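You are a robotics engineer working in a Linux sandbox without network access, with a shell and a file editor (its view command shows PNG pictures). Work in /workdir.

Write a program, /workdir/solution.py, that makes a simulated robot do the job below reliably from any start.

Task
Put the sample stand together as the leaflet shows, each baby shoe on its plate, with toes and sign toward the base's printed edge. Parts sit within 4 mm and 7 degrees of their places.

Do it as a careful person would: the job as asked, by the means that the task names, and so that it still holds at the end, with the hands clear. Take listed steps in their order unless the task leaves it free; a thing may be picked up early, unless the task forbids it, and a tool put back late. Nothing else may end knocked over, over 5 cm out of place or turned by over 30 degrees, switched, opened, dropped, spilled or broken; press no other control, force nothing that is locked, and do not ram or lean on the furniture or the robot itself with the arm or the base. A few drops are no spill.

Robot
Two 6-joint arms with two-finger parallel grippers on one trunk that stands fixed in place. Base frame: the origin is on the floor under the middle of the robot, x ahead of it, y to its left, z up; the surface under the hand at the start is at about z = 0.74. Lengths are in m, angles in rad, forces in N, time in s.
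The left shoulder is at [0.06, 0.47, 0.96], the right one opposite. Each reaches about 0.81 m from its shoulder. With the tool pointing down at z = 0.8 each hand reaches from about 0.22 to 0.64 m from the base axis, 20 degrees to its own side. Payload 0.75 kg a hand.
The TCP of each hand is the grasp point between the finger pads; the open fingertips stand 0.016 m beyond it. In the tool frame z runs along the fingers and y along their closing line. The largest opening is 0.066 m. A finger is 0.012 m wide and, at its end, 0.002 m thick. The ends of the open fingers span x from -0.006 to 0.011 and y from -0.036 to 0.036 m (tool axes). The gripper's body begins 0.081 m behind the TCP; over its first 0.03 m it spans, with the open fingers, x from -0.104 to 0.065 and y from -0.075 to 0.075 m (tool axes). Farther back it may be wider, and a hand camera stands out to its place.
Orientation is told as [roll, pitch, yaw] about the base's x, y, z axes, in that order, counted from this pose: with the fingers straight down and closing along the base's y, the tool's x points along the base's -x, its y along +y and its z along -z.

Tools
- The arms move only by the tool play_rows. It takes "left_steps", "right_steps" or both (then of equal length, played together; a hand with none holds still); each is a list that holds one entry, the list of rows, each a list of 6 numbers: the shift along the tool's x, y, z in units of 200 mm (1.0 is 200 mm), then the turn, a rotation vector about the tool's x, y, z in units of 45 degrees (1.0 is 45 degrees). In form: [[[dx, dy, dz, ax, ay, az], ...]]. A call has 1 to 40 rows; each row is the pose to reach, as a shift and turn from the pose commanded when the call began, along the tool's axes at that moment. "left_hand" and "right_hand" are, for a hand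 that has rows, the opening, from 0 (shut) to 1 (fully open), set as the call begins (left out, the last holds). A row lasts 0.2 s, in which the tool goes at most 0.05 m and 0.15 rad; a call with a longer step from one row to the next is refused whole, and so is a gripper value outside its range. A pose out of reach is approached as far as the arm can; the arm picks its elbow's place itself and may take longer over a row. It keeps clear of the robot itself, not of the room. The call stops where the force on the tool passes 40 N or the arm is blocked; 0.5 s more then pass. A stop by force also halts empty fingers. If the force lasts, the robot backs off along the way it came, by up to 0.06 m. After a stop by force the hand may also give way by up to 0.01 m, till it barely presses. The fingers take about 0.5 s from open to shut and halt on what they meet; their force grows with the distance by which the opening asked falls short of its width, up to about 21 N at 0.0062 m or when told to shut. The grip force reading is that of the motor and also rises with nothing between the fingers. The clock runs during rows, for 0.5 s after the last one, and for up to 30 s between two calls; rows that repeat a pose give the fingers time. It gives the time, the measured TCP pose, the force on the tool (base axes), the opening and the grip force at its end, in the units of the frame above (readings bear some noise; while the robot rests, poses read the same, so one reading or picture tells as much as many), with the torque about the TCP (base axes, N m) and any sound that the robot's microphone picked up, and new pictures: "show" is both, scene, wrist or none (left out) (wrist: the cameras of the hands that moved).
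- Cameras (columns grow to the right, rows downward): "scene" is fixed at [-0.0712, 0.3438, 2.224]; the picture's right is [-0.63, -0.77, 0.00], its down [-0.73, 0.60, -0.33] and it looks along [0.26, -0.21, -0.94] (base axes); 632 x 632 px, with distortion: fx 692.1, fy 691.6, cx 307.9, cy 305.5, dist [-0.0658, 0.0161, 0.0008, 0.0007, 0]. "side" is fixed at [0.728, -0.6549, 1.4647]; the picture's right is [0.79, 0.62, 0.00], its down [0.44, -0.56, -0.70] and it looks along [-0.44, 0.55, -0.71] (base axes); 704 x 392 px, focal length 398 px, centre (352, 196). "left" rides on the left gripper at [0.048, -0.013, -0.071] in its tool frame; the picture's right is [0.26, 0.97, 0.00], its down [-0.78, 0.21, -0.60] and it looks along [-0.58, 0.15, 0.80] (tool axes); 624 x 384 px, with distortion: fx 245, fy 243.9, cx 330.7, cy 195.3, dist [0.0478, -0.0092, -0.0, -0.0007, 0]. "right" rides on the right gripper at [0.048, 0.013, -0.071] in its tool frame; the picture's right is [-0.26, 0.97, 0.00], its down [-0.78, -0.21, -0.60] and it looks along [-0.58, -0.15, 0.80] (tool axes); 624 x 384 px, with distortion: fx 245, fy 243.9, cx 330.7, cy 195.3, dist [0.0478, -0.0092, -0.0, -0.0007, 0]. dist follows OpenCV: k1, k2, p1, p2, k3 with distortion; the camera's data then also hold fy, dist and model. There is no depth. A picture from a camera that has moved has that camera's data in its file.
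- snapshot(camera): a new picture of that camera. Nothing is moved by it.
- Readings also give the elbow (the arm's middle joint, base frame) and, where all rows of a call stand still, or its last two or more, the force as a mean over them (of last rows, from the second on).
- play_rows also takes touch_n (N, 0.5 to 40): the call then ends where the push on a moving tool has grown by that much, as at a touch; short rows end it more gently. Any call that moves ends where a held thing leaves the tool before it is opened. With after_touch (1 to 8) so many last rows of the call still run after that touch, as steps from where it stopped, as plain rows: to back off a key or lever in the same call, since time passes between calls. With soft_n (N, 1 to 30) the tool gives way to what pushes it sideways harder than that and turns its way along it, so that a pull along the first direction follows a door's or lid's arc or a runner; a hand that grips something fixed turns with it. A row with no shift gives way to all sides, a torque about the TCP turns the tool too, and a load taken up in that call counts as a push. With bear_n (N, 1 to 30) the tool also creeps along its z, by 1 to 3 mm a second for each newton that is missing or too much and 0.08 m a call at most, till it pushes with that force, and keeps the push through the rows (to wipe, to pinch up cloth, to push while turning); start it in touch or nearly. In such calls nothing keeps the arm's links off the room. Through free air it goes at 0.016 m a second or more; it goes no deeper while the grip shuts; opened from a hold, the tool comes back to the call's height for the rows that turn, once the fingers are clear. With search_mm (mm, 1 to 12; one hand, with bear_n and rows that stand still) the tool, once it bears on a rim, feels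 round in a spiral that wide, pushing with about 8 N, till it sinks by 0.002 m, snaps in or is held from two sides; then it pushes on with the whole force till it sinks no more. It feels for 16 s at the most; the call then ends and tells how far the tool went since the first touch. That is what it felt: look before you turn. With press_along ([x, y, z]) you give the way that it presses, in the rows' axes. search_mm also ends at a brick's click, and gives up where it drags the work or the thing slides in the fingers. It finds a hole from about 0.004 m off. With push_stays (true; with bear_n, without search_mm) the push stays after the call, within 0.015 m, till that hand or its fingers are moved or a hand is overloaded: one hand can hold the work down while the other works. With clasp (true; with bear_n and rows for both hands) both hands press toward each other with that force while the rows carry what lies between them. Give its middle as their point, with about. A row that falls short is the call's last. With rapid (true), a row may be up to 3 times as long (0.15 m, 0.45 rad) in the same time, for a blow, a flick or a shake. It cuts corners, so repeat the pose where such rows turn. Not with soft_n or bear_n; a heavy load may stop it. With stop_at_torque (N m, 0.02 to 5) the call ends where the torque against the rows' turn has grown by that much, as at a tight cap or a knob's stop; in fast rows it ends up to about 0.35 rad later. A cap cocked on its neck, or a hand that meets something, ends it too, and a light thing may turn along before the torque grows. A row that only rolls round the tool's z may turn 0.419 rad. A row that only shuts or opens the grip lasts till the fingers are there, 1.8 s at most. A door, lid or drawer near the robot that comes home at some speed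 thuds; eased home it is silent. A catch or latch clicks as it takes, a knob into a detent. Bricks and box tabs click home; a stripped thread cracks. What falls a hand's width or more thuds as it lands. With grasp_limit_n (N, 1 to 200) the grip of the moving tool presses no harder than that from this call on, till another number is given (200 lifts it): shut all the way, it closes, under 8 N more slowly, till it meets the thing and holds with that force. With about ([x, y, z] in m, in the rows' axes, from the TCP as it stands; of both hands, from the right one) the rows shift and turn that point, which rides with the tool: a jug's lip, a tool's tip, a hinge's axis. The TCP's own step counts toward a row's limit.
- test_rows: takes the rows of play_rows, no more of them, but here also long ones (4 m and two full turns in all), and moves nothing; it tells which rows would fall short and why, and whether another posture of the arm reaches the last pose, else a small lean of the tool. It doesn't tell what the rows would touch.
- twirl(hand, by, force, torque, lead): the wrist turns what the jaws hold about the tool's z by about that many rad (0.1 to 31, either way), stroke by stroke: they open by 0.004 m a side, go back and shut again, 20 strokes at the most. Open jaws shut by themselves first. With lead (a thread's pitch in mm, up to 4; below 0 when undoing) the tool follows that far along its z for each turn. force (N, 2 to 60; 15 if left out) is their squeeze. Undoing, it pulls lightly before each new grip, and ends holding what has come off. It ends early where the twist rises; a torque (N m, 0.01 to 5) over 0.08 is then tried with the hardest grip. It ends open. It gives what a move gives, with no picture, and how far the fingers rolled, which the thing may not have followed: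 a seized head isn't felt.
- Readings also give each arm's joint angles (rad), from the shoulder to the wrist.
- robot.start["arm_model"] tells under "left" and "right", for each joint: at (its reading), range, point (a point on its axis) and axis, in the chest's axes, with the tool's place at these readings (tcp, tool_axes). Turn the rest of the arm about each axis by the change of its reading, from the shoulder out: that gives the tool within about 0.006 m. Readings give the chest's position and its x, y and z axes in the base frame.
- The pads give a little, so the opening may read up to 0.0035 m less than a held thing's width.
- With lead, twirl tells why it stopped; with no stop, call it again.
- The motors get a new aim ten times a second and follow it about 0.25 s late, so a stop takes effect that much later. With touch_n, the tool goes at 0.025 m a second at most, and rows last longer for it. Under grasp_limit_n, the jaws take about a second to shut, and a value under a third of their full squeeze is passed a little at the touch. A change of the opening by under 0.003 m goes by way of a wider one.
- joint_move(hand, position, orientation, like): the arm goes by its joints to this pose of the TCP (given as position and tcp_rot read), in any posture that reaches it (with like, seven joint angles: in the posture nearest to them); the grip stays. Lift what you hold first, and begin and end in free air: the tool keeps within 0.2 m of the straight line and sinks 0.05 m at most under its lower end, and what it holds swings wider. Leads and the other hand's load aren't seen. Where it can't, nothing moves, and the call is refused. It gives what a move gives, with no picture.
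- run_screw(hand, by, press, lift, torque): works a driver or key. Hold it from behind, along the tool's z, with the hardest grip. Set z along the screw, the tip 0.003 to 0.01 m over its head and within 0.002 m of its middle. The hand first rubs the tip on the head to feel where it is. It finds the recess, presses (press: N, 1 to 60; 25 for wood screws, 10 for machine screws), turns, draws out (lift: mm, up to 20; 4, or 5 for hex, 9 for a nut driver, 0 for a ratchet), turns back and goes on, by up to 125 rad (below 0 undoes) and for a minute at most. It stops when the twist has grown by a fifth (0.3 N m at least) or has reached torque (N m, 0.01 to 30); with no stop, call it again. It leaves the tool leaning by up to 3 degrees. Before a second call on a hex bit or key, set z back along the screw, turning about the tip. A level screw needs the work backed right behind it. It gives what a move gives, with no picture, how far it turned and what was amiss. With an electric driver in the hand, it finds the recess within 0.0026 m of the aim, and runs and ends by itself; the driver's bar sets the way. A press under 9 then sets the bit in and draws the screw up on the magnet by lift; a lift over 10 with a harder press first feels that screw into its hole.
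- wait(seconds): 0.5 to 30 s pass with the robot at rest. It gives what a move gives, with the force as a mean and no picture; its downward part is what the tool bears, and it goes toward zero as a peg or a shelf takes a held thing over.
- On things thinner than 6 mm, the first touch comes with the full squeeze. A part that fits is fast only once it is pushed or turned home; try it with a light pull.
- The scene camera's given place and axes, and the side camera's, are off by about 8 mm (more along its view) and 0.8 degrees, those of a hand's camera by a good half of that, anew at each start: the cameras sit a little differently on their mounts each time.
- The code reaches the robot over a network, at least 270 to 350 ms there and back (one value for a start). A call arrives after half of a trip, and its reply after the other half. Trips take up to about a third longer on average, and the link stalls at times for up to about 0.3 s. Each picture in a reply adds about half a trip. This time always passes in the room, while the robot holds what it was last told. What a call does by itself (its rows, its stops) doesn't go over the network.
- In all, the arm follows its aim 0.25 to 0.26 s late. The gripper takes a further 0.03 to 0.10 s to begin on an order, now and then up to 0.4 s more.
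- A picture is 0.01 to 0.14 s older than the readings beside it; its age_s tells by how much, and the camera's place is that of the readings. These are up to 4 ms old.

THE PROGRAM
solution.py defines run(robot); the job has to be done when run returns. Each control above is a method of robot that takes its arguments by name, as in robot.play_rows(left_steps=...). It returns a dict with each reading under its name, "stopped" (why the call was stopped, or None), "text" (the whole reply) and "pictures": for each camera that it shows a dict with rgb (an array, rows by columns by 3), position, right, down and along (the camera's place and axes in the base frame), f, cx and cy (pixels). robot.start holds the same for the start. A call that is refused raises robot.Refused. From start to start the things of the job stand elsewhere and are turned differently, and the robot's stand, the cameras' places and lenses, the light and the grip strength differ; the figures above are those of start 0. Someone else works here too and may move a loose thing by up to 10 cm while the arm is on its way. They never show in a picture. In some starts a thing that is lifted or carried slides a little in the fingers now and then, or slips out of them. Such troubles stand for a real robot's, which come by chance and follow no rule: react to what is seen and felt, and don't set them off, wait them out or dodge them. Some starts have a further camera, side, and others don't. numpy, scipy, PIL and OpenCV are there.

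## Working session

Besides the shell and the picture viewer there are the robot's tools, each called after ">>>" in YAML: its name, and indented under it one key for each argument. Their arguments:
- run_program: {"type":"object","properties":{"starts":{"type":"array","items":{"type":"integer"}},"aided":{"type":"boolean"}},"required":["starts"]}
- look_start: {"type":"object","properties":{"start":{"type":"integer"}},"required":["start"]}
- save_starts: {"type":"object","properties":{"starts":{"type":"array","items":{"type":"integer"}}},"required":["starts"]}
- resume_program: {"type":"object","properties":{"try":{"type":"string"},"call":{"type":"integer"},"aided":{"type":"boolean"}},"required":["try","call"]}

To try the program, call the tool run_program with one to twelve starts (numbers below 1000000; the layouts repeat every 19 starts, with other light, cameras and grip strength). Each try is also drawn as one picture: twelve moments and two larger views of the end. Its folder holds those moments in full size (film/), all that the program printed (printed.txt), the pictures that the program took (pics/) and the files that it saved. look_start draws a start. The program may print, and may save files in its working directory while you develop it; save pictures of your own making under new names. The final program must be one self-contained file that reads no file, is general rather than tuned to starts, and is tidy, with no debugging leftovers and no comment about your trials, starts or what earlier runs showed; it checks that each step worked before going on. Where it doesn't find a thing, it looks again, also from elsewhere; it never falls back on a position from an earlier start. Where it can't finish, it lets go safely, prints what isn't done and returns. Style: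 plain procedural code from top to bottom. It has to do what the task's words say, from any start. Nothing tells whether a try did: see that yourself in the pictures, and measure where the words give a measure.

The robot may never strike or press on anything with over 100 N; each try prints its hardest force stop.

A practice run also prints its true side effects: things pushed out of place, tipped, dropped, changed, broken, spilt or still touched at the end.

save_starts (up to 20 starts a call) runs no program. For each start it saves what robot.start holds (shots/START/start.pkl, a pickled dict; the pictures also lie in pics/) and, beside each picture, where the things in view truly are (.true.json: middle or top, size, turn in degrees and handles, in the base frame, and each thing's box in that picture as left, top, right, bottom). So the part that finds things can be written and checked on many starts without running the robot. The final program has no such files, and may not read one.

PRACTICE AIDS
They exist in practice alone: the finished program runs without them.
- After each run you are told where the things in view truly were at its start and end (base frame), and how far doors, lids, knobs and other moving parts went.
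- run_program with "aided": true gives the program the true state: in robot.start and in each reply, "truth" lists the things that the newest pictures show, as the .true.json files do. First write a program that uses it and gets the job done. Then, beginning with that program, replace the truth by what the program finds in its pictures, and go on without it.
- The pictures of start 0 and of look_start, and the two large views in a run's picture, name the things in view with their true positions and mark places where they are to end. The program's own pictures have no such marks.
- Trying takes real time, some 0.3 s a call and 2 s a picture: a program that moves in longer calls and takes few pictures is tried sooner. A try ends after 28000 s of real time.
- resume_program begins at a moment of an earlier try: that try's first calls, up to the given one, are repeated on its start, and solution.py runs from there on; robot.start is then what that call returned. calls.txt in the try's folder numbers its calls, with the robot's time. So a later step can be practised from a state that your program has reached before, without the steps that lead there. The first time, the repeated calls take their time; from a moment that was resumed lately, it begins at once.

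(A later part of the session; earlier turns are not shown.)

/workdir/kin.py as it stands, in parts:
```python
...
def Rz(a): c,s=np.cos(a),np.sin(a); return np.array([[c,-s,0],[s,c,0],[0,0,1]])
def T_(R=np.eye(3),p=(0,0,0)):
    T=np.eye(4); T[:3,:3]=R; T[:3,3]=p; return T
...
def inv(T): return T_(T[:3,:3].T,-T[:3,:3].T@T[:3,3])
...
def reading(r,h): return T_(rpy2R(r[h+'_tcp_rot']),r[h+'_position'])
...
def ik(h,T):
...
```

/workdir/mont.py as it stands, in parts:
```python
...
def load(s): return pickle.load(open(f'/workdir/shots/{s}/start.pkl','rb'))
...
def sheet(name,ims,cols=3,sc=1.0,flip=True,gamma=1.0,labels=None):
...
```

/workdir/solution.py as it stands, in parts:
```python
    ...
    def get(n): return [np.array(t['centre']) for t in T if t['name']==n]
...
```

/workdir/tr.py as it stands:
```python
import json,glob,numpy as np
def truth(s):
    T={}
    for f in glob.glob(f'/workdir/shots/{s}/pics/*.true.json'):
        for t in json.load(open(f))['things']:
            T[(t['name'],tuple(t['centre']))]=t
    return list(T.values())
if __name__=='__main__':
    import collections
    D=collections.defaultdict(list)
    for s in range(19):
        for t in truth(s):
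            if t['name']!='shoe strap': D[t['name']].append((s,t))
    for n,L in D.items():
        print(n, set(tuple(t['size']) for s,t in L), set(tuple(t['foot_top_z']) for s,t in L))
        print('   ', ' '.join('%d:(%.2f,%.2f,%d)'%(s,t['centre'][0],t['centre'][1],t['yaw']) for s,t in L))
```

```bash
cd /workdir; python3 - <<'E'
from kin import *
from mont import *
np.set_printoptions(precision=1,suppress=True,linewidth=170)
for s in (16,5):
    o=pickle.load(open(f'runs/005_start{s}/out.pkl','rb'))
    prev={}
    for r in o:
        h=r['hand']; qc=ik(h,r['cmd']); qm=ik(h,reading(r,h))
        if h in prev: print(h[0],r['tag'],'dcmd',(qc-prev[h])*1000,'err',(qm-qc)*1000,'xyz',(reading(r,h)-r['cmd'])[:3,3]*1000, np.array(r[h+'_force']))
        prev[h]=qc
o=pickle.load(open(f'runs/005_start16/out.pkl','rb'))
sheet('a',[list(r['pictures'].values())[0]['rgb'] for r in o if r['tag']=='cal'][:12],3)
E
```

```text
l cal dcmd [ 365.3 -181.9  231.6 -345.4 -328.4 2072.6] err [ -0.1   4.1  17.8  16.5  -5.8 -12.4] xyz [ 0.5  5.4 -6.2] [-3.8  7.5 -0.4]
l cal dcmd [ 177.8  -71.6 -210.  -193.1  214.3  -96.2] err [-0.9 31.1 19.5 20.2 -8.5  2. ] xyz [  1.4   3.9 -20.3] [ 1.  -0.3 -3.7]
l cal dcmd [   63.4  -236.8   717.6  -222.6  -788.7 -1560.8] err [ 2.7 26.4 -5.9 22.6  4.5 -0.7] xyz [  2.3   3.6 -10.4] [ 5.2 -6.6 -1.7]
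l cal dcmd [-227.8 -115.8  127.7  121.1  -78.8 -181.1] err [ 3.  19.6  9.5 14.4 -5.5 -4.6] xyz [  1.    4.8 -10.7] [ 4.  -5.8 -0.7]
l cal dcmd [ 270.4  476.9 -991.2  175.9 1005.3  833.6] err [-4.6  6.2  7.8  7.5 -2.3 -7.4] xyz [-1.3  0.3 -5. ] [-7.3  6.  -2.3]
l cal dcmd [-237.4 -117.7  518.1  -92.4 -544.2 -648. ] err [ 0.8 35.2 -4.6 17.8  5.6  0.4] xyz [  1.5   4.3 -14.5] [ 4.7 -8.  -2.3]
l cal dcmd [  34.1  162.3 -296.   194.1  116.4 -436.8] err [ 0.9 10.4  2.8 13.6  4.2  3.5] xyz [ 1.1  3.8 -5.6] [-5.1  8.1  0.6]
l cal dcmd [-411.9  126.  -178.4  374.8  357.7 -631.8] err [ 1.2  8.5 17.   8.3 -8.7  5. ] xyz [ 1.5  3.4 -7.7] [-2.8 10.  -0.2]
l cal dcmd [ 130.2 -393.4  373.2 -282.9 -438.6  -71.9] err [-2.6 36.5 -4.  23.6 10.1 -4.9] xyz [  2.8   2.1 -15.3] [ 2.3 -8.7  0.9]
l cal dcmd [ 182.8    3.8  274.6  -67.9 -411.6  812.1] err [ -4.   11.7  -0.1  27.9   6.5 -23.1] xyz [ 1.1  2.9 -5.3] [ 1.6 -3.4  0.8]
l cal dcmd [-363.8 -351.   561.1  493.5  -42.8 -403.3] err [ 7.5 16.5  3.2  9.4  1.8 -0.9] xyz [ 3.1  3.5 -5.3] [ 1.1 -4.7 -2.2]
l cal dcmd [  531.7   617.5 -1130.1  -702.9   887.1  1933.2] err [-1.3  0.5 17.5 14.6 -7.6 -8.5] xyz [-0.2  3.8 -5.1] [-5.3  6.8 -0.5]
l cal dcmd [ -115.4  -506.9   479.8   125.2  -287.5 -1056. ] err [-0.1 28.4 -6.4 11.9  8.6  0.9] xyz [ 2.4  0.5 -9. ] [ 4.8 -6.2  0.8]
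l cal dcmd [-387.    26.6  152.3  362.2 -118.  -903.5] err [ 1.9  3.3  2.9  5.6 -4.3  3.4] xyz [ 1.6  0.3 -1.7] [ 0.4 -0.3  2.4]
l cal dcmd [ 338.8  225.5  -55.5 -118.7 -104.3  591.1] err [  0.8   5.4  10.7  18.3   2.7 -11.4] xyz [ 1.   5.6 -3.8] [-3.6  5.   1. ]
l cal dcmd [ 353.6  157.4 -281.5 -520.   161.6  518.9] err [ 3.4 -1.3 13.9 22.1 -6.6 -6.4] xyz [ 1.2  6.5 -4.1] [-6.1  4.8  0. ]
l cal dcmd [ -696.7 -1101.4  1207.8   732.5  -747.2 -1054.9] err [13.8 21.9 -4.9 -3.6 -5.  13.3] xyz [ 2.7 -0.4 -3.3] [ 0.8 -3.9  0.4]
l cal dcmd [  349.2  1301.4 -1565.3  -367.8   957.7  1766.4] err [ 5.7  4.1 18.3 10.3 -8.1 -6.5] xyz [ 2.3  5.7 -6.7] [-4.8  8.9 -0.1]
l cal dcmd [ 476.1 -391.7  675.2 -492.  -540.4  774.1] err [  3.8  24.1  -4.7  29.2   0.9 -14.2] xyz [  2.3   5.8 -10.6] [ 6.9 -3.3 -1.8]
l cal dcmd [-164.6   38.6  -59.3  272.1 -197.   176.5] err [  2.4   1.2  10.3  20.    6.7 -19.4] xyz [-1.1  6.3 -4.4] [-4.2  5.2  0.1]
l cal dcmd [ -723.6   188.1  -162.9   838.    401.  -2913.6] err [ 2.6  7.1 22.5 15.7 -2.2 -4.5] xyz [ 2.5  7.  -7.1] [-0.6  6.4  0.1]
l cal dcmd [ 568.7 -115.  -240.7 -868.2  485.   638.6] err [-3.2  3.1 14.9 22.  -8.6 -4.6] xyz [ 0.9  3.6 -6. ] [-4.5  6.2 -1. ]
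l cal dcmd [-531.6 -297.2  542.8  624.7 -547.1  881.1] err [ 4.2 25.6  2.2  7.5  5.9 -4.1] xyz [ 2.6  2.9 -9.7] [ 1.4 -7.8 -1. ]
l  dcmd [ 462.7  286.2 -441.4 -455.6  153.5 -252.7] err [-1.7  3.1 15.4 23.3 -5.2 -2.1] xyz [ 1.1  4.9 -5.8] [-4.   5.9 -1.8]
l step dcmd [ 3.5  3.9 -6.3  0.   2.4  3.5] err [-4.4  4.1 16.5 22.8 -6.4 -7.7] xyz [-0.1  4.2 -6.6] [-5.2  6.5 -0.8]
l step dcmd [ 3.5  3.9 -6.3  0.   2.4  3.5] err [ -3.9   5.   16.   21.9  -7.2 -10.9] xyz [ 0.1  4.  -6.9] [-4.7  7.3 -0.9]
l step dcmd [ 3.5  3.9 -6.4  0.   2.4  3.5] err [-2.7  2.6 18.8 22.  -7.7 -9.7] xyz [ 0.2  4.8 -6.6] [-4.8  7.1 -1.6]
l step dcmd [ 3.4  4.  -6.4  0.   2.5  3.4] err [ -3.2   3.9  13.2  22.   -3.5 -10. ] xyz [ 0.4  4.1 -5.6] [-5.7  6.9 -1.1]
l step dcmd [ 3.4  4.  -6.5  0.   2.5  3.4] err [ -4.8   5.5  12.6  22.   -4.5 -11.5] xyz [ 0.   3.4 -6.2] [-4.8  6.6 -0.6]
l step dcmd [ 3.4  4.  -6.6  0.   2.5  3.4] err [ -4.7   6.   11.9  22.   -4.3 -11.4] xyz [ 0.1  3.3 -6.2] [-5.6  7.5 -0.7]
l step dcmd [-3.4 -4.   6.6  0.  -2.5 -3.4] err [-1.3 10.4  4.3 22.  -1.2 -8. ] xyz [ 2.2  3.2 -6.1] [-1.2  0.4  0.2]
l step dcmd [-3.4 -4.   6.5  0.  -2.5 -3.4] err [ 2.3 14.2 -1.5 22.   0.8 -4.4] xyz [ 4.2  3.3 -6.2] [ 1.7 -3.2  0.2]
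l step dcmd [-3.4 -4.   6.4  0.  -2.5 -3.4] err [ 2.2 18.1 -3.  21.1  2.5 -2.3] xyz [ 4.   3.2 -7.6] [ 3.9 -4.6  0.6]
l step dcmd [-3.5 -3.9  6.4  0.  -2.4 -3.5] err [ 2.4 22.7 -1.7 21.7  4.7 -2.2] xyz [  3.6   4.1 -10.1] [ 4.5 -6.1  0.8]
l step dcmd [-3.5 -3.9  6.3  0.  -2.4 -3.5] err [ 1.2 25.9 -2.3 20.7  4.  -3.2] xyz [  3.1   3.5 -11.4] [ 4.4 -6.6 -0.5]
l step dcmd [-3.5 -3.9  6.3  0.  -2.4 -3.5] err [ 0.7 28.2  0.4 22.   0.9 -4.1] xyz [  3.    3.7 -13.2] [ 6.1 -7.9  0. ]
l step dcmd [ 2.5 -5.5  8.8  0.  -3.3  2.5] err [-1.6 31.   0.6 22.   0.1 -6.5] xyz [  2.1   3.1 -14.5] [ 5.3 -7.6 -0.4]
l step dcmd [ 2.5 -5.4  8.8  0.  -3.3  2.5] err [-4.4 30.5  0.5 22.   0.7 -9.4] xyz [  1.    2.4 -14.2] [ 6.6 -7.9  0.3]
l step dcmd [ 2.5 -5.4  8.7  0.  -3.3  2.5] err [ -3.2  31.2   1.4  21.1   1.  -12. ] xyz [  1.1   2.9 -14.7] [ 5.2 -8.7 -0.3]
l step dcmd [ 2.5 -5.4  8.6  0.  -3.2  2.5] err [-2.4 29.7  1.8 19.5  1.  -8.7] xyz [  1.1   3.  -14.1] [ 5.6 -7.9 -0.5]
l step dcmd [ 2.5 -5.4  8.5  0.  -3.2  2.5] err [-2.6 31.1 -0.6 19.6  2.  -9. ] xyz [  1.3   2.6 -14. ] [ 6.3 -7.8 -1. ]
l step dcmd [ 2.6 -5.3  8.5  0.  -3.1  2.6] err [ -3.1  28.2   3.   20.6  -0.7 -10. ] xyz [  1.    2.9 -13.7] [ 4.9 -8.5 -1.1]
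l step dcmd [-2.6  5.3 -8.5  0.   3.1 -2.6] err [-0.4 22.7 11.9 20.6 -4.  -7.3] xyz [  1.    5.  -13.7] [ 0.8 -1.8 -2.8]
l step dcmd [-2.5  5.4 -8.5  0.   3.2 -2.5] err [ 2.6 16.3 16.1 19.6 -4.4 -3.9] xyz [  1.5   6.4 -12. ] [-2.   3.2 -2.2]
l step dcmd [-2.5  5.4 -8.6  0.   3.2 -2.5] err [ 1.7 12.3 14.7 20.4 -3.1 -3. ] xyz [ 1.5  6.  -9.8] [-2.7  4.3 -0.8]
l step dcmd [-2.5  5.4 -8.7  0.   3.3 -2.5] err [ 3.1  6.8 17.1 20.3 -4.4 -1.6] xyz [ 1.9  6.5 -8. ] [-4.5  5.8 -1.8]
l step dcmd [-2.5  5.4 -8.8  0.   3.3 -2.5] err [ 2.8 -0.4 20.6 21.1 -6.9 -4.1] xyz [ 1.8  6.7 -5.7] [-4.3  6.9 -1.4]
l step dcmd [-2.5  5.5 -8.8  0.   3.3 -2.5] err [ 1.1 -1.9 21.6 21.  -6.4 -3.7] xyz [ 1.   6.5 -5.3] [-4.2  7.  -1. ]
l step dcmd [ 0.  -1.8 -4.   0.   5.8 -0. ] err [ 1.4  2.7 16.7 21.  -6.  -3.2] xyz [ 1.8  5.6 -6. ] [-4.9  6.7 -1.7]
l step dcmd [ 0.  -1.8 -4.   0.   5.8  0. ] err [ 1.7  4.  18.7 20.  -7.5 -4.6] xyz [ 1.6  5.8 -7.2] [-4.3  7.1 -1.3]
l step dcmd [ 0.  -1.8 -4.1  0.   5.8  0. ] err [ 1.8  6.4 20.3 20.  -7.1 -4.4] xyz [ 1.3  6.3 -8.8] [-3.7  5.4 -1.7]
l step dcmd [ 0.  -1.7 -4.1  0.   5.8  0. ] err [ 1.2  8.8 18.5 20.4 -4.1 -4.9] xyz [ 1.1  6.3 -9.4] [-3.2  4.2 -1.9]
l step dcmd [ 0.  -1.7 -4.2  0.   5.9  0. ] err [ 0.7 10.1 16.4 21.3 -5.1 -5.5] xyz [ 1.5  5.6 -9.4] [-2.4  4.3 -1.6]
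l step dcmd [ 0.  -1.6 -4.2  0.   5.9 -0. ] err [ 0.5 11.5 14.8 20.3 -3.1 -5.4] xyz [ 1.3  5.4 -9.6] [-2.1  3.3 -2.8]
l step dcmd [ 0.   1.6  4.2  0.  -5.9  0. ] err [ 0.   9.2 10.9 21.2  1.3 -6.1] xyz [ 1.4  5.2 -7.4] [-1.6  3.4 -0.8]
l step dcmd [ 0.   1.7  4.2  0.  -5.9  0. ] err [ 0.6  8.6  5.7 20.8  3.6 -5.5] xyz [ 2.1  4.5 -5.6] [-1.9  1.2  0.6]
l step dcmd [ 0.   1.7  4.1  0.  -5.8 -0. ] err [ 0.8  7.7  0.8 20.3  3.5 -5.2] xyz [ 2.9  3.4 -3.8] [ 1.  -1.   1.9]
l step dcmd [ 0.   1.8  4.1  0.  -5.8  0. ] err [ 0.2  5.7 -2.2 20.4  4.  -6. ] xyz [ 3.1  2.6 -2. ] [0.7 0.2 3. ]
l step dcmd [ 0.   1.8  4.   0.  -5.8  0. ] err [ 0.1  5.  -1.3 19.5  1.2 -6. ] xyz [ 3.1  2.2 -1.9] [ 0.9 -1.1  3.5]
l step dcmd [ 0.   1.8  4.   0.  -5.8  0. ] err [-0.3  2.6  1.4 19.5  0.9 -6.5] xyz [ 2.6  2.6 -1.6] [ 0.5 -1.4  2.8]
l  dcmd [ 566.7 -572.1  256.6    0.   315.5   66.7] err [-7.2 19.2 10.2 10.9 -6.4 -8.7] xyz [ 1.4 -0.7 -9.1] [ 1.5  0.  -3.8]
r cal dcmd [1075.4  419.  -130.6  -13.7 -629.1 1047.2] err [ 4.6 -9.9  9.3 -5.5 13.   5.2] xyz [-3.2 -4.1  0.5] [-2.5 -5.7 -1. ]
r cal dcmd [ -49.2  101.    42.9  150.3 -269.6 -340.5] err [  1.8  -0.3 -14.8 -29.6  16.9  25.6] xyz [2.6 0.3 3.6] [-0.4 -0.2  2.2]
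r cal dcmd [ 144.2  513.  -779.7 -469.   499.8 -782.7] err [-1.2  0.7  2.7 -1.2  5.5  1.8] xyz [ 0.4 -2.1 -1.5] [ -3.4 -11.    0.2]
r cal dcmd [ 429.   205.9 -382.8 -316.8  686.4 1291.7] err [  0.5   8.5  -3.3  -7.8   0.4 -13.4] xyz [ 0.9  0.2 -2.8] [  0.9 -12.8  -0.2]
r cal dcmd [-841.9 -496.3  691.  1168.9 -648.1 -913.7] err [ -2.7  -3.9   0.7 -17.1  -0.4   7.3] xyz [ 3.  -3.   0.4] [-5.8 -5.9 -0.4]
r cal dcmd [ 365.1 -136.5  434.3 -638.8 -596.  1184.1] err [-0.2 16.  -7.4 -2.5 13.1  2. ] xyz [ 0.2 -1.2 -6.8] [ 2.8  5.9 -0.8]
r cal dcmd [ -381.7  -285.    119.7   724.5   509.2 -1040. ] err [ -2.1  13.3   2.6 -12.1  -6.9   4.8] xyz [ 2.5 -1.7 -7.2] [ 2.4  3.6 -1.3]
r cal dcmd [   22.2   488.8  -876.3  -393.3   519.7 -1173.1] err [-3.3 -8.9 10.8 -1.5 -4.5  5.3] xyz [ 0.6 -2.3  1.3] [-6.  -7.5 -3.1]
r cal dcmd [ 194.9 -170.7  295.2 -223.6 -264.1  785.2] err [ 0.6 24.7 -7.  -0.1  2.6 -4.6] xyz [  0.5   1.4 -10.2] [5.1 8.7 0.1]
r cal dcmd [ -467.2   640.4  -683.7   694.6   251.5 -1506.5] err [ -0.4  11.  -28.4  -6.6  16.6  16.4] xyz [ 1.3 -0.7  1.2] [-11.4  -6.9  -0.3]
l cal dcmd [ 224.5   -3.2  209.5  -19.8 -106.6  452.9] err [-0.7 -6.  -3.5  2.3 -0.3 -6.6] xyz [ 1.1 -1.4  2.9] [ 2.5 -3.2  0.8]
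l cal dcmd [ 217.2  423.8 -590.3 -499.7  588.  1863.9] err [  3.3 -14.7  14.5  -4.3  -9.2  -1.7] xyz [-0.9  1.9  1.8] [-3.7  3.8 -0.4]
l cal dcmd [ -214.1   525.5  -776.4   564.3   731.1 -1584. ] err [  2.5 -11.    9.   -6.7  -5.4   7.1] xyz [-0.6  0.5  2.3] [-5.6  7.1  0.2]
l cal dcmd [-631.9 -110.2  372.2  387.9 -202.  -939.9] err [ -3.7 -11.1   7.3   2.   -3.5  -3.4] xyz [-1.1  0.1  2.9] [-0.5  5.7  1.6]
l cal dcmd [ 468.9 -129.6    3.5 -388.6 -389.7  182.8] err [ 1.5 15.3  3.5  9.5 10.  -3.6] xyz [ 0.2  5.  -7.5] [ 1.  -1.1 -3.5]
l cal dcmd [ 363.1  -15.9 -176.5 -313.5  282.9 -453.3] err [-0.1 12.9  3.4  2.6 -2.2  4.4] xyz [-0.3  0.8 -6.9] [-2.1  2.1 -3.6]
l cal dcmd [-783.2  -10.9  375.4  679.   -90.1  405.4] err [  3.6  -4.6 -11.7   1.    7.6  -3.2] xyz [ 1.8 -2.3  4.6] [-0.6 -2.   2.4]
l cal dcmd [ 662.4 -176.2  129.3 -732.4 -242.8 -473.3] err [-5.5  6.8 -1.4  5.7 -0.9  0.9] xyz [-0.9 -0.6 -2.4] [ 3.8 -4.2 -2.7]
l cal dcmd [-355.6 -149.9   78.9  495.5  -78.6 -491. ] err [ 5.8  5.5 -0.8 -6.1 -4.4  3.5] xyz [ 1.1 -0.1 -2.1] [ 2.9 -6.4 -0.9]
l cal dcmd [ 358.8  -75.1  -88.7 -423.2  182.2 1303.1] err [  2.6 -10.3   7.1   1.1  -2.5  -1. ] xyz [-0.2  1.9  1.6] [-4.6  3.9 -1.9]
l cal dcmd [ -260.5   392.9  -198.5   491.6  -231.1 -1493.6] err [ -0.6 -11.3  13.2   0.3  -6.1  -1. ] xyz [-1.4  1.7  1.5] [-2.   5.4 -0.1]
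l cal dcmd [ -225.2   635.3 -1151.9   -56.6   909.5   530.5] err [-1.1 -0.  -7.3  4.   4.6  1.2] xyz [ 0.2 -0.4  2.2] [-3.6 13.6 -0.9]
l cal dcmd [ 738.1 -721.6 1314.9 -789.6 -912.2 1848.5] err [ 0.7 -6.3  0.9 -6.4 -8.5  0.7] xyz [ 1.7 -1.4  2.7] [ 1.5 -0.1 -0.8]
l cal dcmd [-460.8 -427.7  551.1 1206.2 -439.8  163. ] err [  0.2  10.7 -12.1  -4.5   7.9  -4.2] xyz [ 1.6 -1.6 -0.4] [ 2.1 -5.  -1.3]
l cal dcmd [ 177.   169.6 -647.1 -855.   767.5 -765. ] err [ -7.1 -10.4   7.5   9.3  -2.2  -0.3] xyz [-2.   1.   1.5] [-4.   5.6 -1.9]
l cal dcmd [  -7.2 -360.   757.1  422.7 -967.  1432.1] err [-0.2  3.7 -3.1  7.7  1.  -6. ] xyz [ 1.  -0.3 -0.1] [ 3.4 -5.1  0.2]
l cal dcmd [ -320.9   556.8  -648.5   -23.8   765.3 -1206.3] err [  3.2 -15.2  15.8  10.4 -10.1   1.4] xyz [1.8 3.2 2.2] [-2.4  4.8 -0.2]
l cal dcmd [ 641.8  -83.5   96.5 -676.  -327.9 1730.4] err [ -0.2 -13.9  10.7  -3.1  -2.1   0.2] xyz [-2.2  0.9  2.8] [-5.   3.   0.1]
l cal dcmd [  -88.8   146.9  -494.8    44.5   693.3 -1189.5] err [  5.3 -11.3  12.5  -0.4  -7.4  13.4] xyz [0.2 2.6 1.3] [-6.4  4.8 -1.4]
l cal dcmd [-456.3 -206.8  424.1  365.7 -389.  -603.8] err [-0.8 14.3 -5.1 -6.2 -3.6  1.5] xyz [-0.4 -2.3 -4.1] [ 3.  -7.2  0.3]
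l cal dcmd [ -430.9  -492.5   659.1   637.8  -397.4 -1580.3] err [ -2.3   8.3  -3.   16.9  -6.2 -22. ] xyz [ 0.7 -2.7  0. ] [ 1.  -4.6 -0.2]
l cal dcmd [ 338.1  182.7 -387.6 -373.9  240.   628.6] err [ -9.1 -15.5  20.7  14.1 -13.9 -15.3] xyz [-2.3  2.3 -0.4] [-1.7  3.2 -1.7]
l cal dcmd [-210.4  276.9   88.2  478.3  -58.1 -151.4] err [  4.5 -11.   -7.6  -0.9   7.    2.9] xyz [ 2.2 -1.4  5.6] [-0.3 -1.   3.2]
l  dcmd [ 519.9  206.5 -608.6 -749.9  329.7 1534.6] err [ -1.1 -13.6  12.6   4.7  -4.7  -5.6] xyz [-1.2  2.1  2.3] [-3.9  5.4 -1.9]
l step dcmd [ 3.5  4.  -6.2  0.   2.1  3.5] err [-4.6 -8.8  6.1  3.9 -1.2 -4.9] xyz [-1.8  0.2  2.1] [-4.5  5.1 -2.1]
l step dcmd [ 3.5  4.1 -6.2  0.   2.2  3.5] err [-4.5 -8.5  5.3  3.9 -0.7 -4.8] xyz [-1.7  0.1  2.2] [-5.4  5.2 -0.8]
l step dcmd [ 3.5  4.1 -6.3  0.   2.2  3.5] err [-3.8 -8.8  4.8  3.1  2.  -3.7] xyz [-1.8  0.5  2.5] [-4.   4.7 -1.3]
l step dcmd [ 3.5  4.1 -6.3  0.   2.2  3.5] err [-4.8 -9.3  8.   3.1 -0.8 -4.8] xyz [-2.4  0.5  1.8] [-4.5  5.3 -1.4]
l step dcmd [ 3.5  4.1 -6.4  0.   2.2  3.5] err [ -4.5 -10.6   9.    3.1  -0.4  -6.4] xyz [-2.5  0.8  2.1] [-4.9  5.6 -0.8]
l step dcmd [ 3.4  4.2 -6.4  0.   2.3  3.4] err [ -4.3 -11.5  10.8   3.8  -3.2  -6.5] xyz [-2.3  0.9  2. ] [-4.5  5.7 -1.6]
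l step dcmd [-3.4 -4.2  6.4  0.  -2.3 -3.4] err [-0.5 -4.8  2.1  3.1  0.6 -2.4] xyz [-0.1  0.7  1.5] [-0.2  0.9  0.9]
l step dcmd [-3.5 -4.1  6.4  0.  -2.2 -3.5] err [ 3.  -0.7 -4.2  3.1  2.8  1. ] xyz [1.9 0.7 1.5] [-0.2  0.7  0.7]
l step dcmd [-3.5 -4.1  6.3  0.  -2.2 -3.5] err [ 3.5  3.1 -9.3  3.1  4.1  1.6] xyz [2.8 0.  1.3] [ 3.2 -3.7  1.1]
l step dcmd [-3.5 -4.1  6.3  0.  -2.2 -3.5] err [ 3.3  6.5 -6.8  2.8  4.6  1.5] xyz [ 2.1  0.6 -0.9] [ 4.5 -5.   0.4]
l step dcmd [-3.5 -4.1  6.2  0.  -2.2 -3.5] err [ 2.7 10.5 -7.3  4.   3.7  0.5] xyz [ 2.2  0.4 -2.5] [ 4.8 -4.6  0.9]
l step dcmd [-3.5 -4.   6.2  0.  -2.1 -3.5] err [ 3.2 14.8 -8.5  1.4  4.   1.8] xyz [ 2.1  0.1 -4. ] [ 4.7 -5.8  0. ]
l step dcmd [ 3.  -4.8  7.4  0.  -2.5  3. ] err [-0.4 14.  -6.3  3.   4.1 -2.3] xyz [ 0.7 -0.2 -4.3] [ 5.8 -6.7 -0.9]
l step dcmd [ 3.  -4.8  7.3  0.  -2.5  3. ] err [ -4.1  17.5 -11.9   3.    6.2  -6. ] xyz [ 0.2 -2.1 -4.2] [ 5.9 -7.1  0.6]
l step dcmd [ 3.  -4.8  7.3  0.  -2.5  3. ] err [-2.3 13.2 -4.8  3.1  3.5 -2.3] xyz [-0.1 -0.5 -4.3] [ 5.6 -6.7 -0.5]
l step dcmd [ 3.  -4.8  7.2  0.  -2.4  3. ] err [-3.7 15.  -7.1  3.1  4.  -3.7] xyz [-0.2 -1.3 -4.4] [ 5.3 -6.8 -0.3]
l step dcmd [ 3.  -4.7  7.2  0.  -2.4  3. ] err [-2.3 15.  -9.3  3.1  6.1 -4.3] xyz [ 0.4 -1.1 -3.8] [ 5.2 -6.8 -0.3]
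l step dcmd [ 3.1 -4.7  7.1  0.  -2.4  3.1] err [-2.9 16.4 -7.8  3.2  3.2 -4.9] xyz [ 0.3 -1.3 -4.8] [ 6.1 -7.3 -1.1]
l step dcmd [-3.1  4.7 -7.1  0.   2.4 -3.1] err [ 0.  11.5 -0.4  3.2  0.7 -2. ] xyz [ 0.2  0.7 -4.8] [ 1.6 -1.2 -2.3]
l step dcmd [-3.   4.7 -7.2  0.   2.4 -3. ] err [ 4.   6.5  6.4  1.2 -1.8  2.6] xyz [ 0.3  2.6 -4.6] [-0.9  0.7 -2.5]
l step dcmd [-3.   4.8 -7.2  0.   2.4 -3. ] err [ 5.5 -0.2  9.9  2.8 -5.4  2.6] xyz [ 1.   3.3 -2.7] [-1.6  3.  -2.2]
l step dcmd [-3.   4.8 -7.3  0.   2.5 -3. ] err [ 4.9 -4.   8.9  2.  -4.2  3.2] xyz [ 0.8  2.9 -0.8] [-2.9  3.8 -2.9]
l step dcmd [-3.   4.8 -7.3  0.   2.5 -3. ] err [ 4.1 -8.3  9.5  2.7 -2.3  2.2] xyz [0.4 3.1 0.9] [-4.6  5.2 -0.9]
l step dcmd [-3.   4.8 -7.4  0.   2.5 -3. ] err [  3.9 -11.8  11.3   1.9  -4.1   2.3] xyz [0.2 3.  1.9] [-5.1  5.2 -2. ]
l step dcmd [ 0.  -2.1 -3.8  0.   5.9  0. ] err [ 1.9 -8.4 10.   1.6 -5.3  0.4] xyz [-0.2  2.   0.8] [-2.9  4.  -1.9]
l step dcmd [ 0.  -2.1 -3.8  0.   5.9  0. ] err [ 1.6 -5.4 10.7  2.  -4.5  0. ] xyz [-0.5  2.3 -0.7] [-3.8  5.2 -1.9]
l step dcmd [ 0.  -2.1 -3.9  0.   5.9  0. ] err [ 1.7 -2.8 10.6  2.4 -2.6 -0. ] xyz [-0.7  2.7 -1.8] [-3.2  3.4 -2.9]
l step dcmd [ 0.  -2.  -3.9  0.   5.9 -0. ] err [ 1.2 -0.2  6.3  2.3 -0.9 -0.5] xyz [-0.3  1.9 -1.7] [-3.1  2.6 -2.9]
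l step dcmd [ 0. -2. -4.  0.  6. -0.] err [ 1.   0.2  9.8  2.  -3.9 -0.6] xyz [-0.7  2.1 -2.9] [-1.9  3.1 -2.5]
l step dcmd [ 0.  -1.9 -4.   0.   6.   0. ] err [ 1.7  2.3 12.3  0.2 -6.9  0.7] xyz [-0.8  2.2 -4.5] [-1.8  2.5 -2.3]
l step dcmd [ 0.   1.9  4.   0.  -6.  -0. ] err [ 1.2 -0.7  5.2  1.8 -0.6 -0.3] xyz [-0.2  1.6 -1.2] [ 1.4 -1.3  0. ]
l step dcmd [ 0.  2.  4.  0. -6.  0.] err [ 1.2 -1.4  0.4  1.9  1.8 -0.4] xyz [0.4 0.9 0.5] [-0.1  0.  -0.1]
l step dcmd [ 0.   2.   3.9  0.  -5.9  0. ] err [ 0.6 -3.6 -4.   1.9  2.9 -1. ] xyz [ 0.9 -0.1  2.7] [ 2.6 -2.6  2.6]
l step dcmd [ 0.   2.1  3.9  0.  -5.9  0. ] err [ 1.3 -5.3 -3.8  0.8  1.9  0.1] xyz [ 1.1 -0.2  3.4] [ 1.3 -3.3  2.6]
l step dcmd [ 0.   2.1  3.8  0.  -5.9 -0. ] err [ 1.2 -7.7 -6.2  1.5  4.8 -0.3] xyz [ 1.3 -0.3  5.1] [ 1.4 -0.8  2.7]
l step dcmd [ 0.   2.1  3.8  0.  -5.9  0. ] err [  2.3  -8.9 -10.6  -0.    8.8   1.4] xyz [ 1.8 -0.6  6.9] [ 0.3 -1.4  2.8]
l  dcmd [ 486.1 -466.    90.     0.   376.   -13.9] err [  8.8   5.2  12.3 -11.7  -7.1  10.3] xyz [-0.1  0.5 -5.3] [ 0.1  0.3 -2.8]
r cal dcmd [1581.   605.6 -145.6 -738.3 -696.4 1898.3] err [-2.3 -2.5 13.3 -7.8 -4.5  2.4] xyz [ 1.8 -2.9 -2.4] [ 0.4 -5.8  0.2]
r cal dcmd [ -508.    169.6  -416.    970.9   181.  -1284.6] err [  1.1   0.3  -1.7 -19.5   3.5  16.1] xyz [ 2.1 -1.4 -0.4] [-3.3 -7.8 -0.5]
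r cal dcmd [ -17.4 -209.2  231.3 -235.7  -73.5 -501.4] err [ 0.7 25.6 -9.9 -2.7  5.5  7.8] xyz [  0.6   1.1 -10. ] [4.1 8.5 0.2]
r cal dcmd [ -45.7   11.9  345.   539.9 -599.8 -805.9] err [ -0.3  -8.4  -4.7 -22.6   6.9   3.1] xyz [1.  0.3 4.8] [0.7 0.3 1.8]
r cal dcmd [-228.2   41.9 -218.5   74.6  625.7  -80.4] err [  1.5  -6.3   5.6 -12.9  -7.5   5.4] xyz [ 0.7 -1.4  0.3] [-4.1 -4.2  0.5]
r cal dcmd [ 371.3  221.5 -534.3 -913.   192.5  311.7] err [ 2.9 -4.6  9.6 -3.  -1.7  4.1] xyz [-1.7 -1.1 -0.5] [-3.2 -8.9 -1.4]
r cal dcmd [ 122.4  -52.9  143.4  -69.9 -168.1  579.6] err [ 1.2 27.3 -4.5 -4.7  5.2 -6.1] xyz [  0.1  -0.7 -14. ] [ 2.9 10.5 -1. ]
r cal dcmd [ 296.5  474.5 -601.3 -317.9  433.7 1471.7] err [ 1.5  6.9  0.9 -8.4  0.8 -6. ] xyz [ 0.4 -0.6 -3.4] [  0.9 -12.2   0.7]
r cal dcmd [ -648.5  -295.1   127.6   926.4   140.5 -2146.7] err [ 0.5 -1.6  1.4 -9.4  3.2  5.4] xyz [ 0.8 -1.6 -0. ] [-6.9 -9.  -1.9]
r cal dcmd [ 306.9 -198.5  605.4 -635.8 -592.6 1568. ] err [-0.3 -4.2 -1.  -3.2 -3.1 -0.3] xyz [0.8 1.  2.9] [-0.1 -0.3  2.2]
```

View /workdir/v/a.png

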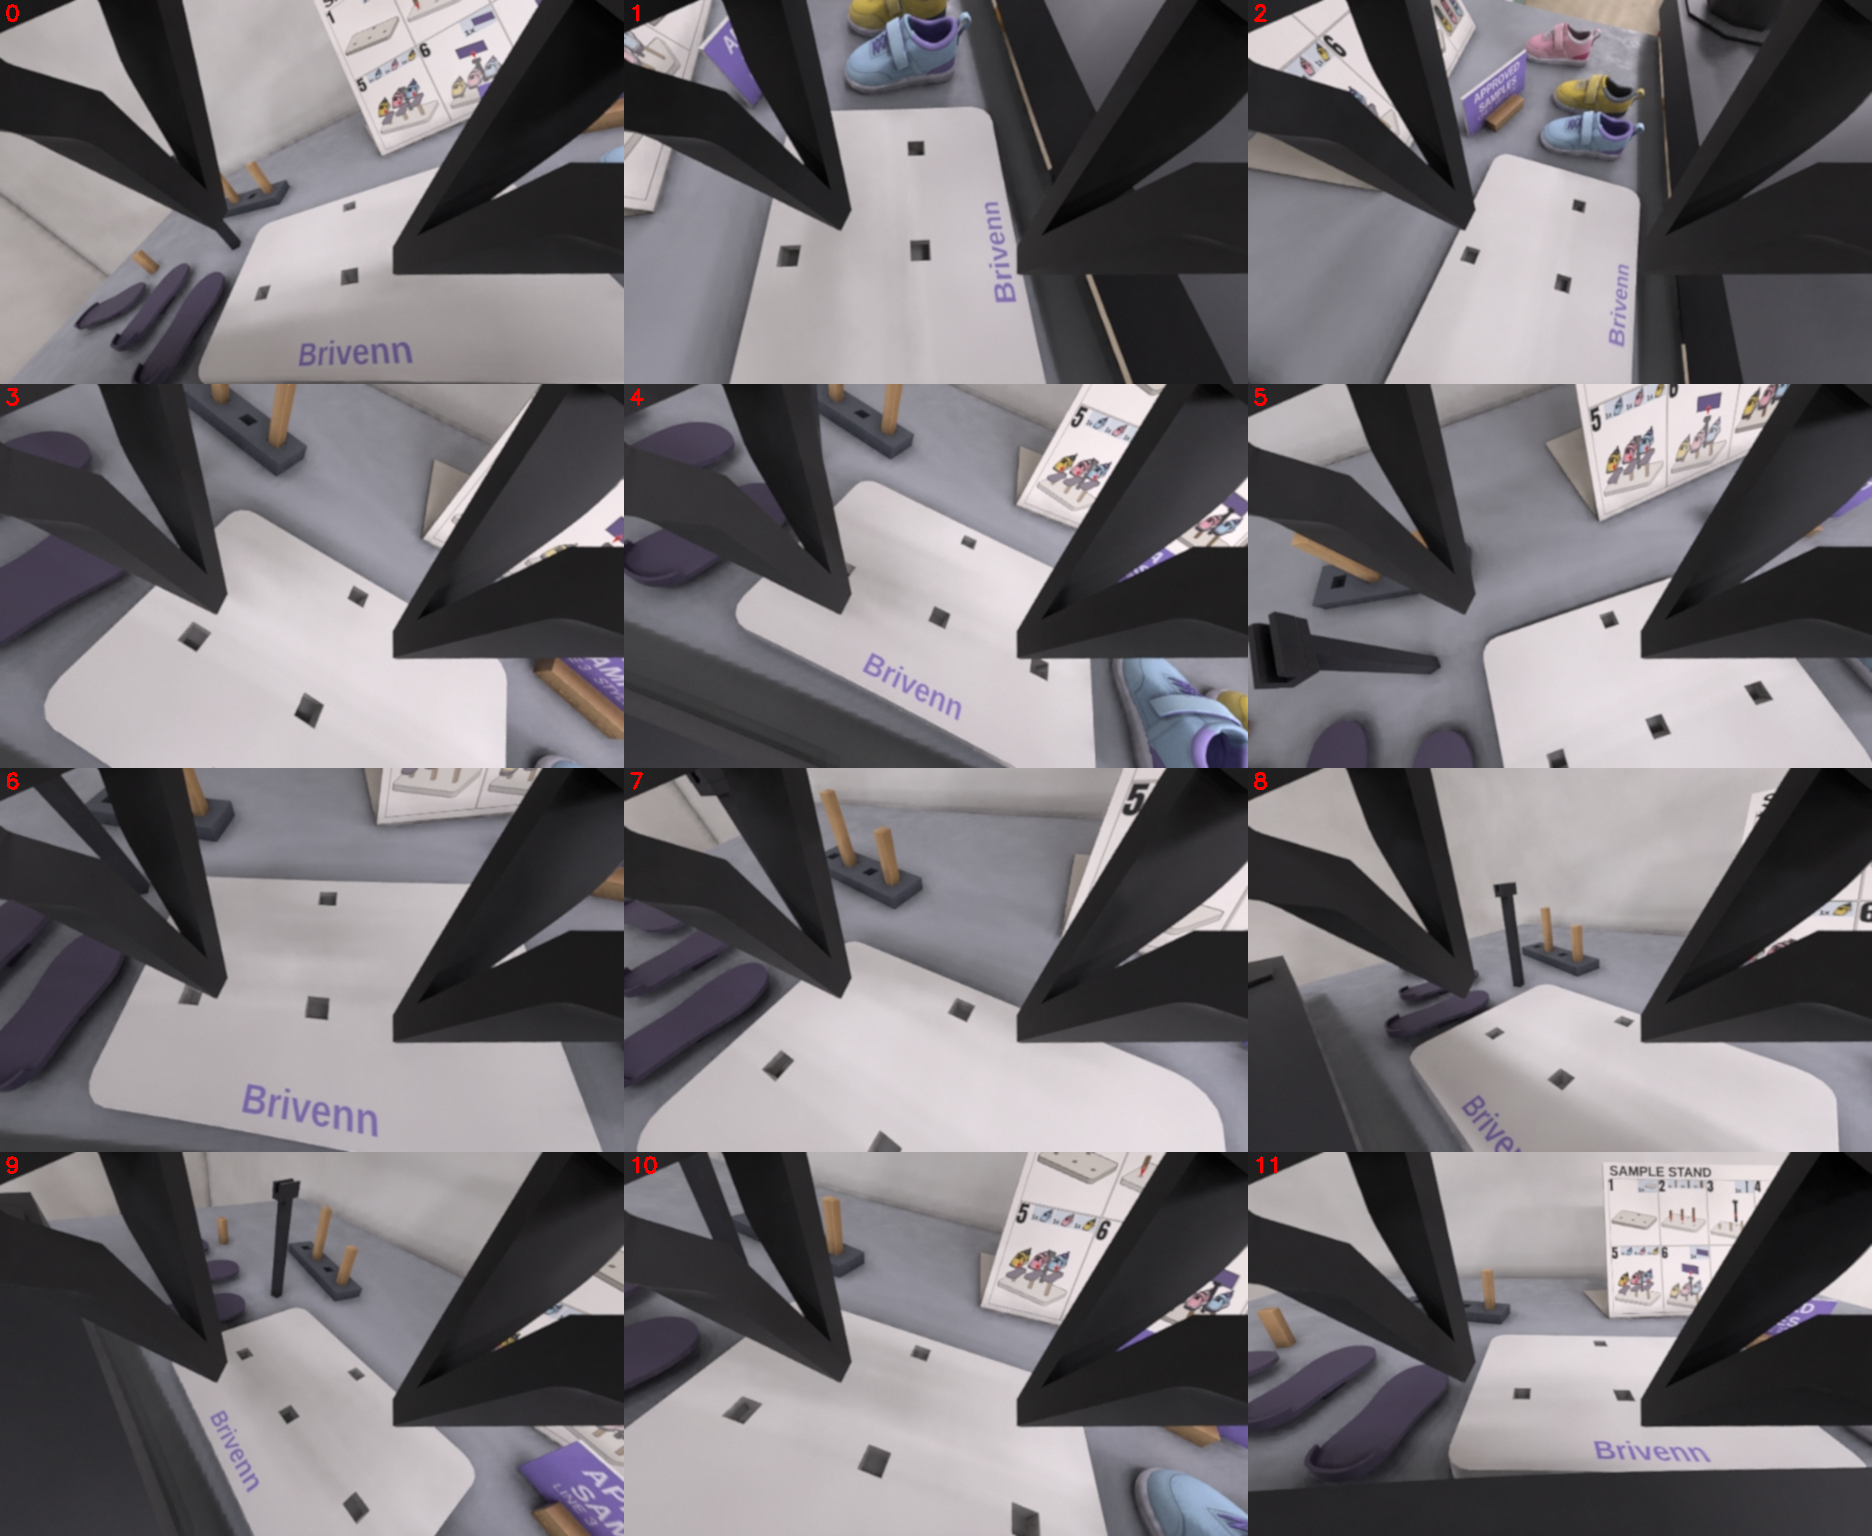

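```bash
cd /workdir; cat > vis0.py <<'E'
from kin import *
from mont import *
from tr import truth
import cv2
from scipy.ndimage import map_coordinates
def camT(p): 
    U,_,V=np.linalg.svd(np.c_[p['right'],p['down'],p['along']]); return T_(U@V,p['position'])
def proj(p,X):
    z=np.maximum(X[...,2],1e-3); x=X[...,0]/z; y=X[...,1]/z
    k=p.get('dist',np.zeros(5)); r2=np.minimum(x*x+y*y,3.5); s=1+k[0]*r2+k[1]*r2*r2+k[4]*r2**3
    u=x*s+2*k[2]*x*y+k[3]*(r2+2*x*x); v=y*s+k[2]*(r2+2*y*y)+2*k[3]*x*y
    return np.stack([u*p['f']+p['cx'],v*p.get('fy',p['f'])+p['cy']],-1)
def ap(T,X): return X@T[:3,:3].T+T[:3,3]
def ortho(p,C,T,xr,yr,res):
    x,y=np.meshgrid(np.arange(*xr,res),np.arange(*yr,res)[::-1])
    uv=proj(p,ap(inv(C)@T,np.stack([x,y,0*x],-1))).astype(np.float32)
    return cv2.remap(p['rgb'],uv[...,0],uv[...,1],cv2.INTER_CUBIC)
E
python3 - <<'E'
from vis0 import *
ims=[]
for s in (9,16,14,8,17,7):
    p=load(s)['pictures']['scene']; b=[t for t in truth(s) if t['name']=='stand base'][0]
    ims.append(ortho(p,camT(p),T_(Rz(np.radians(b['yaw'])),[*b['centre'][:2],.764]),(-.2,.2),(-.15,.15),.001))
sheet('a',ims,3,1.5,flip=False)
ims=[]
for s in range(19):
    p=load(s)['pictures']['scene']; ims.append(p)
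E
```

```text
(no output)
```

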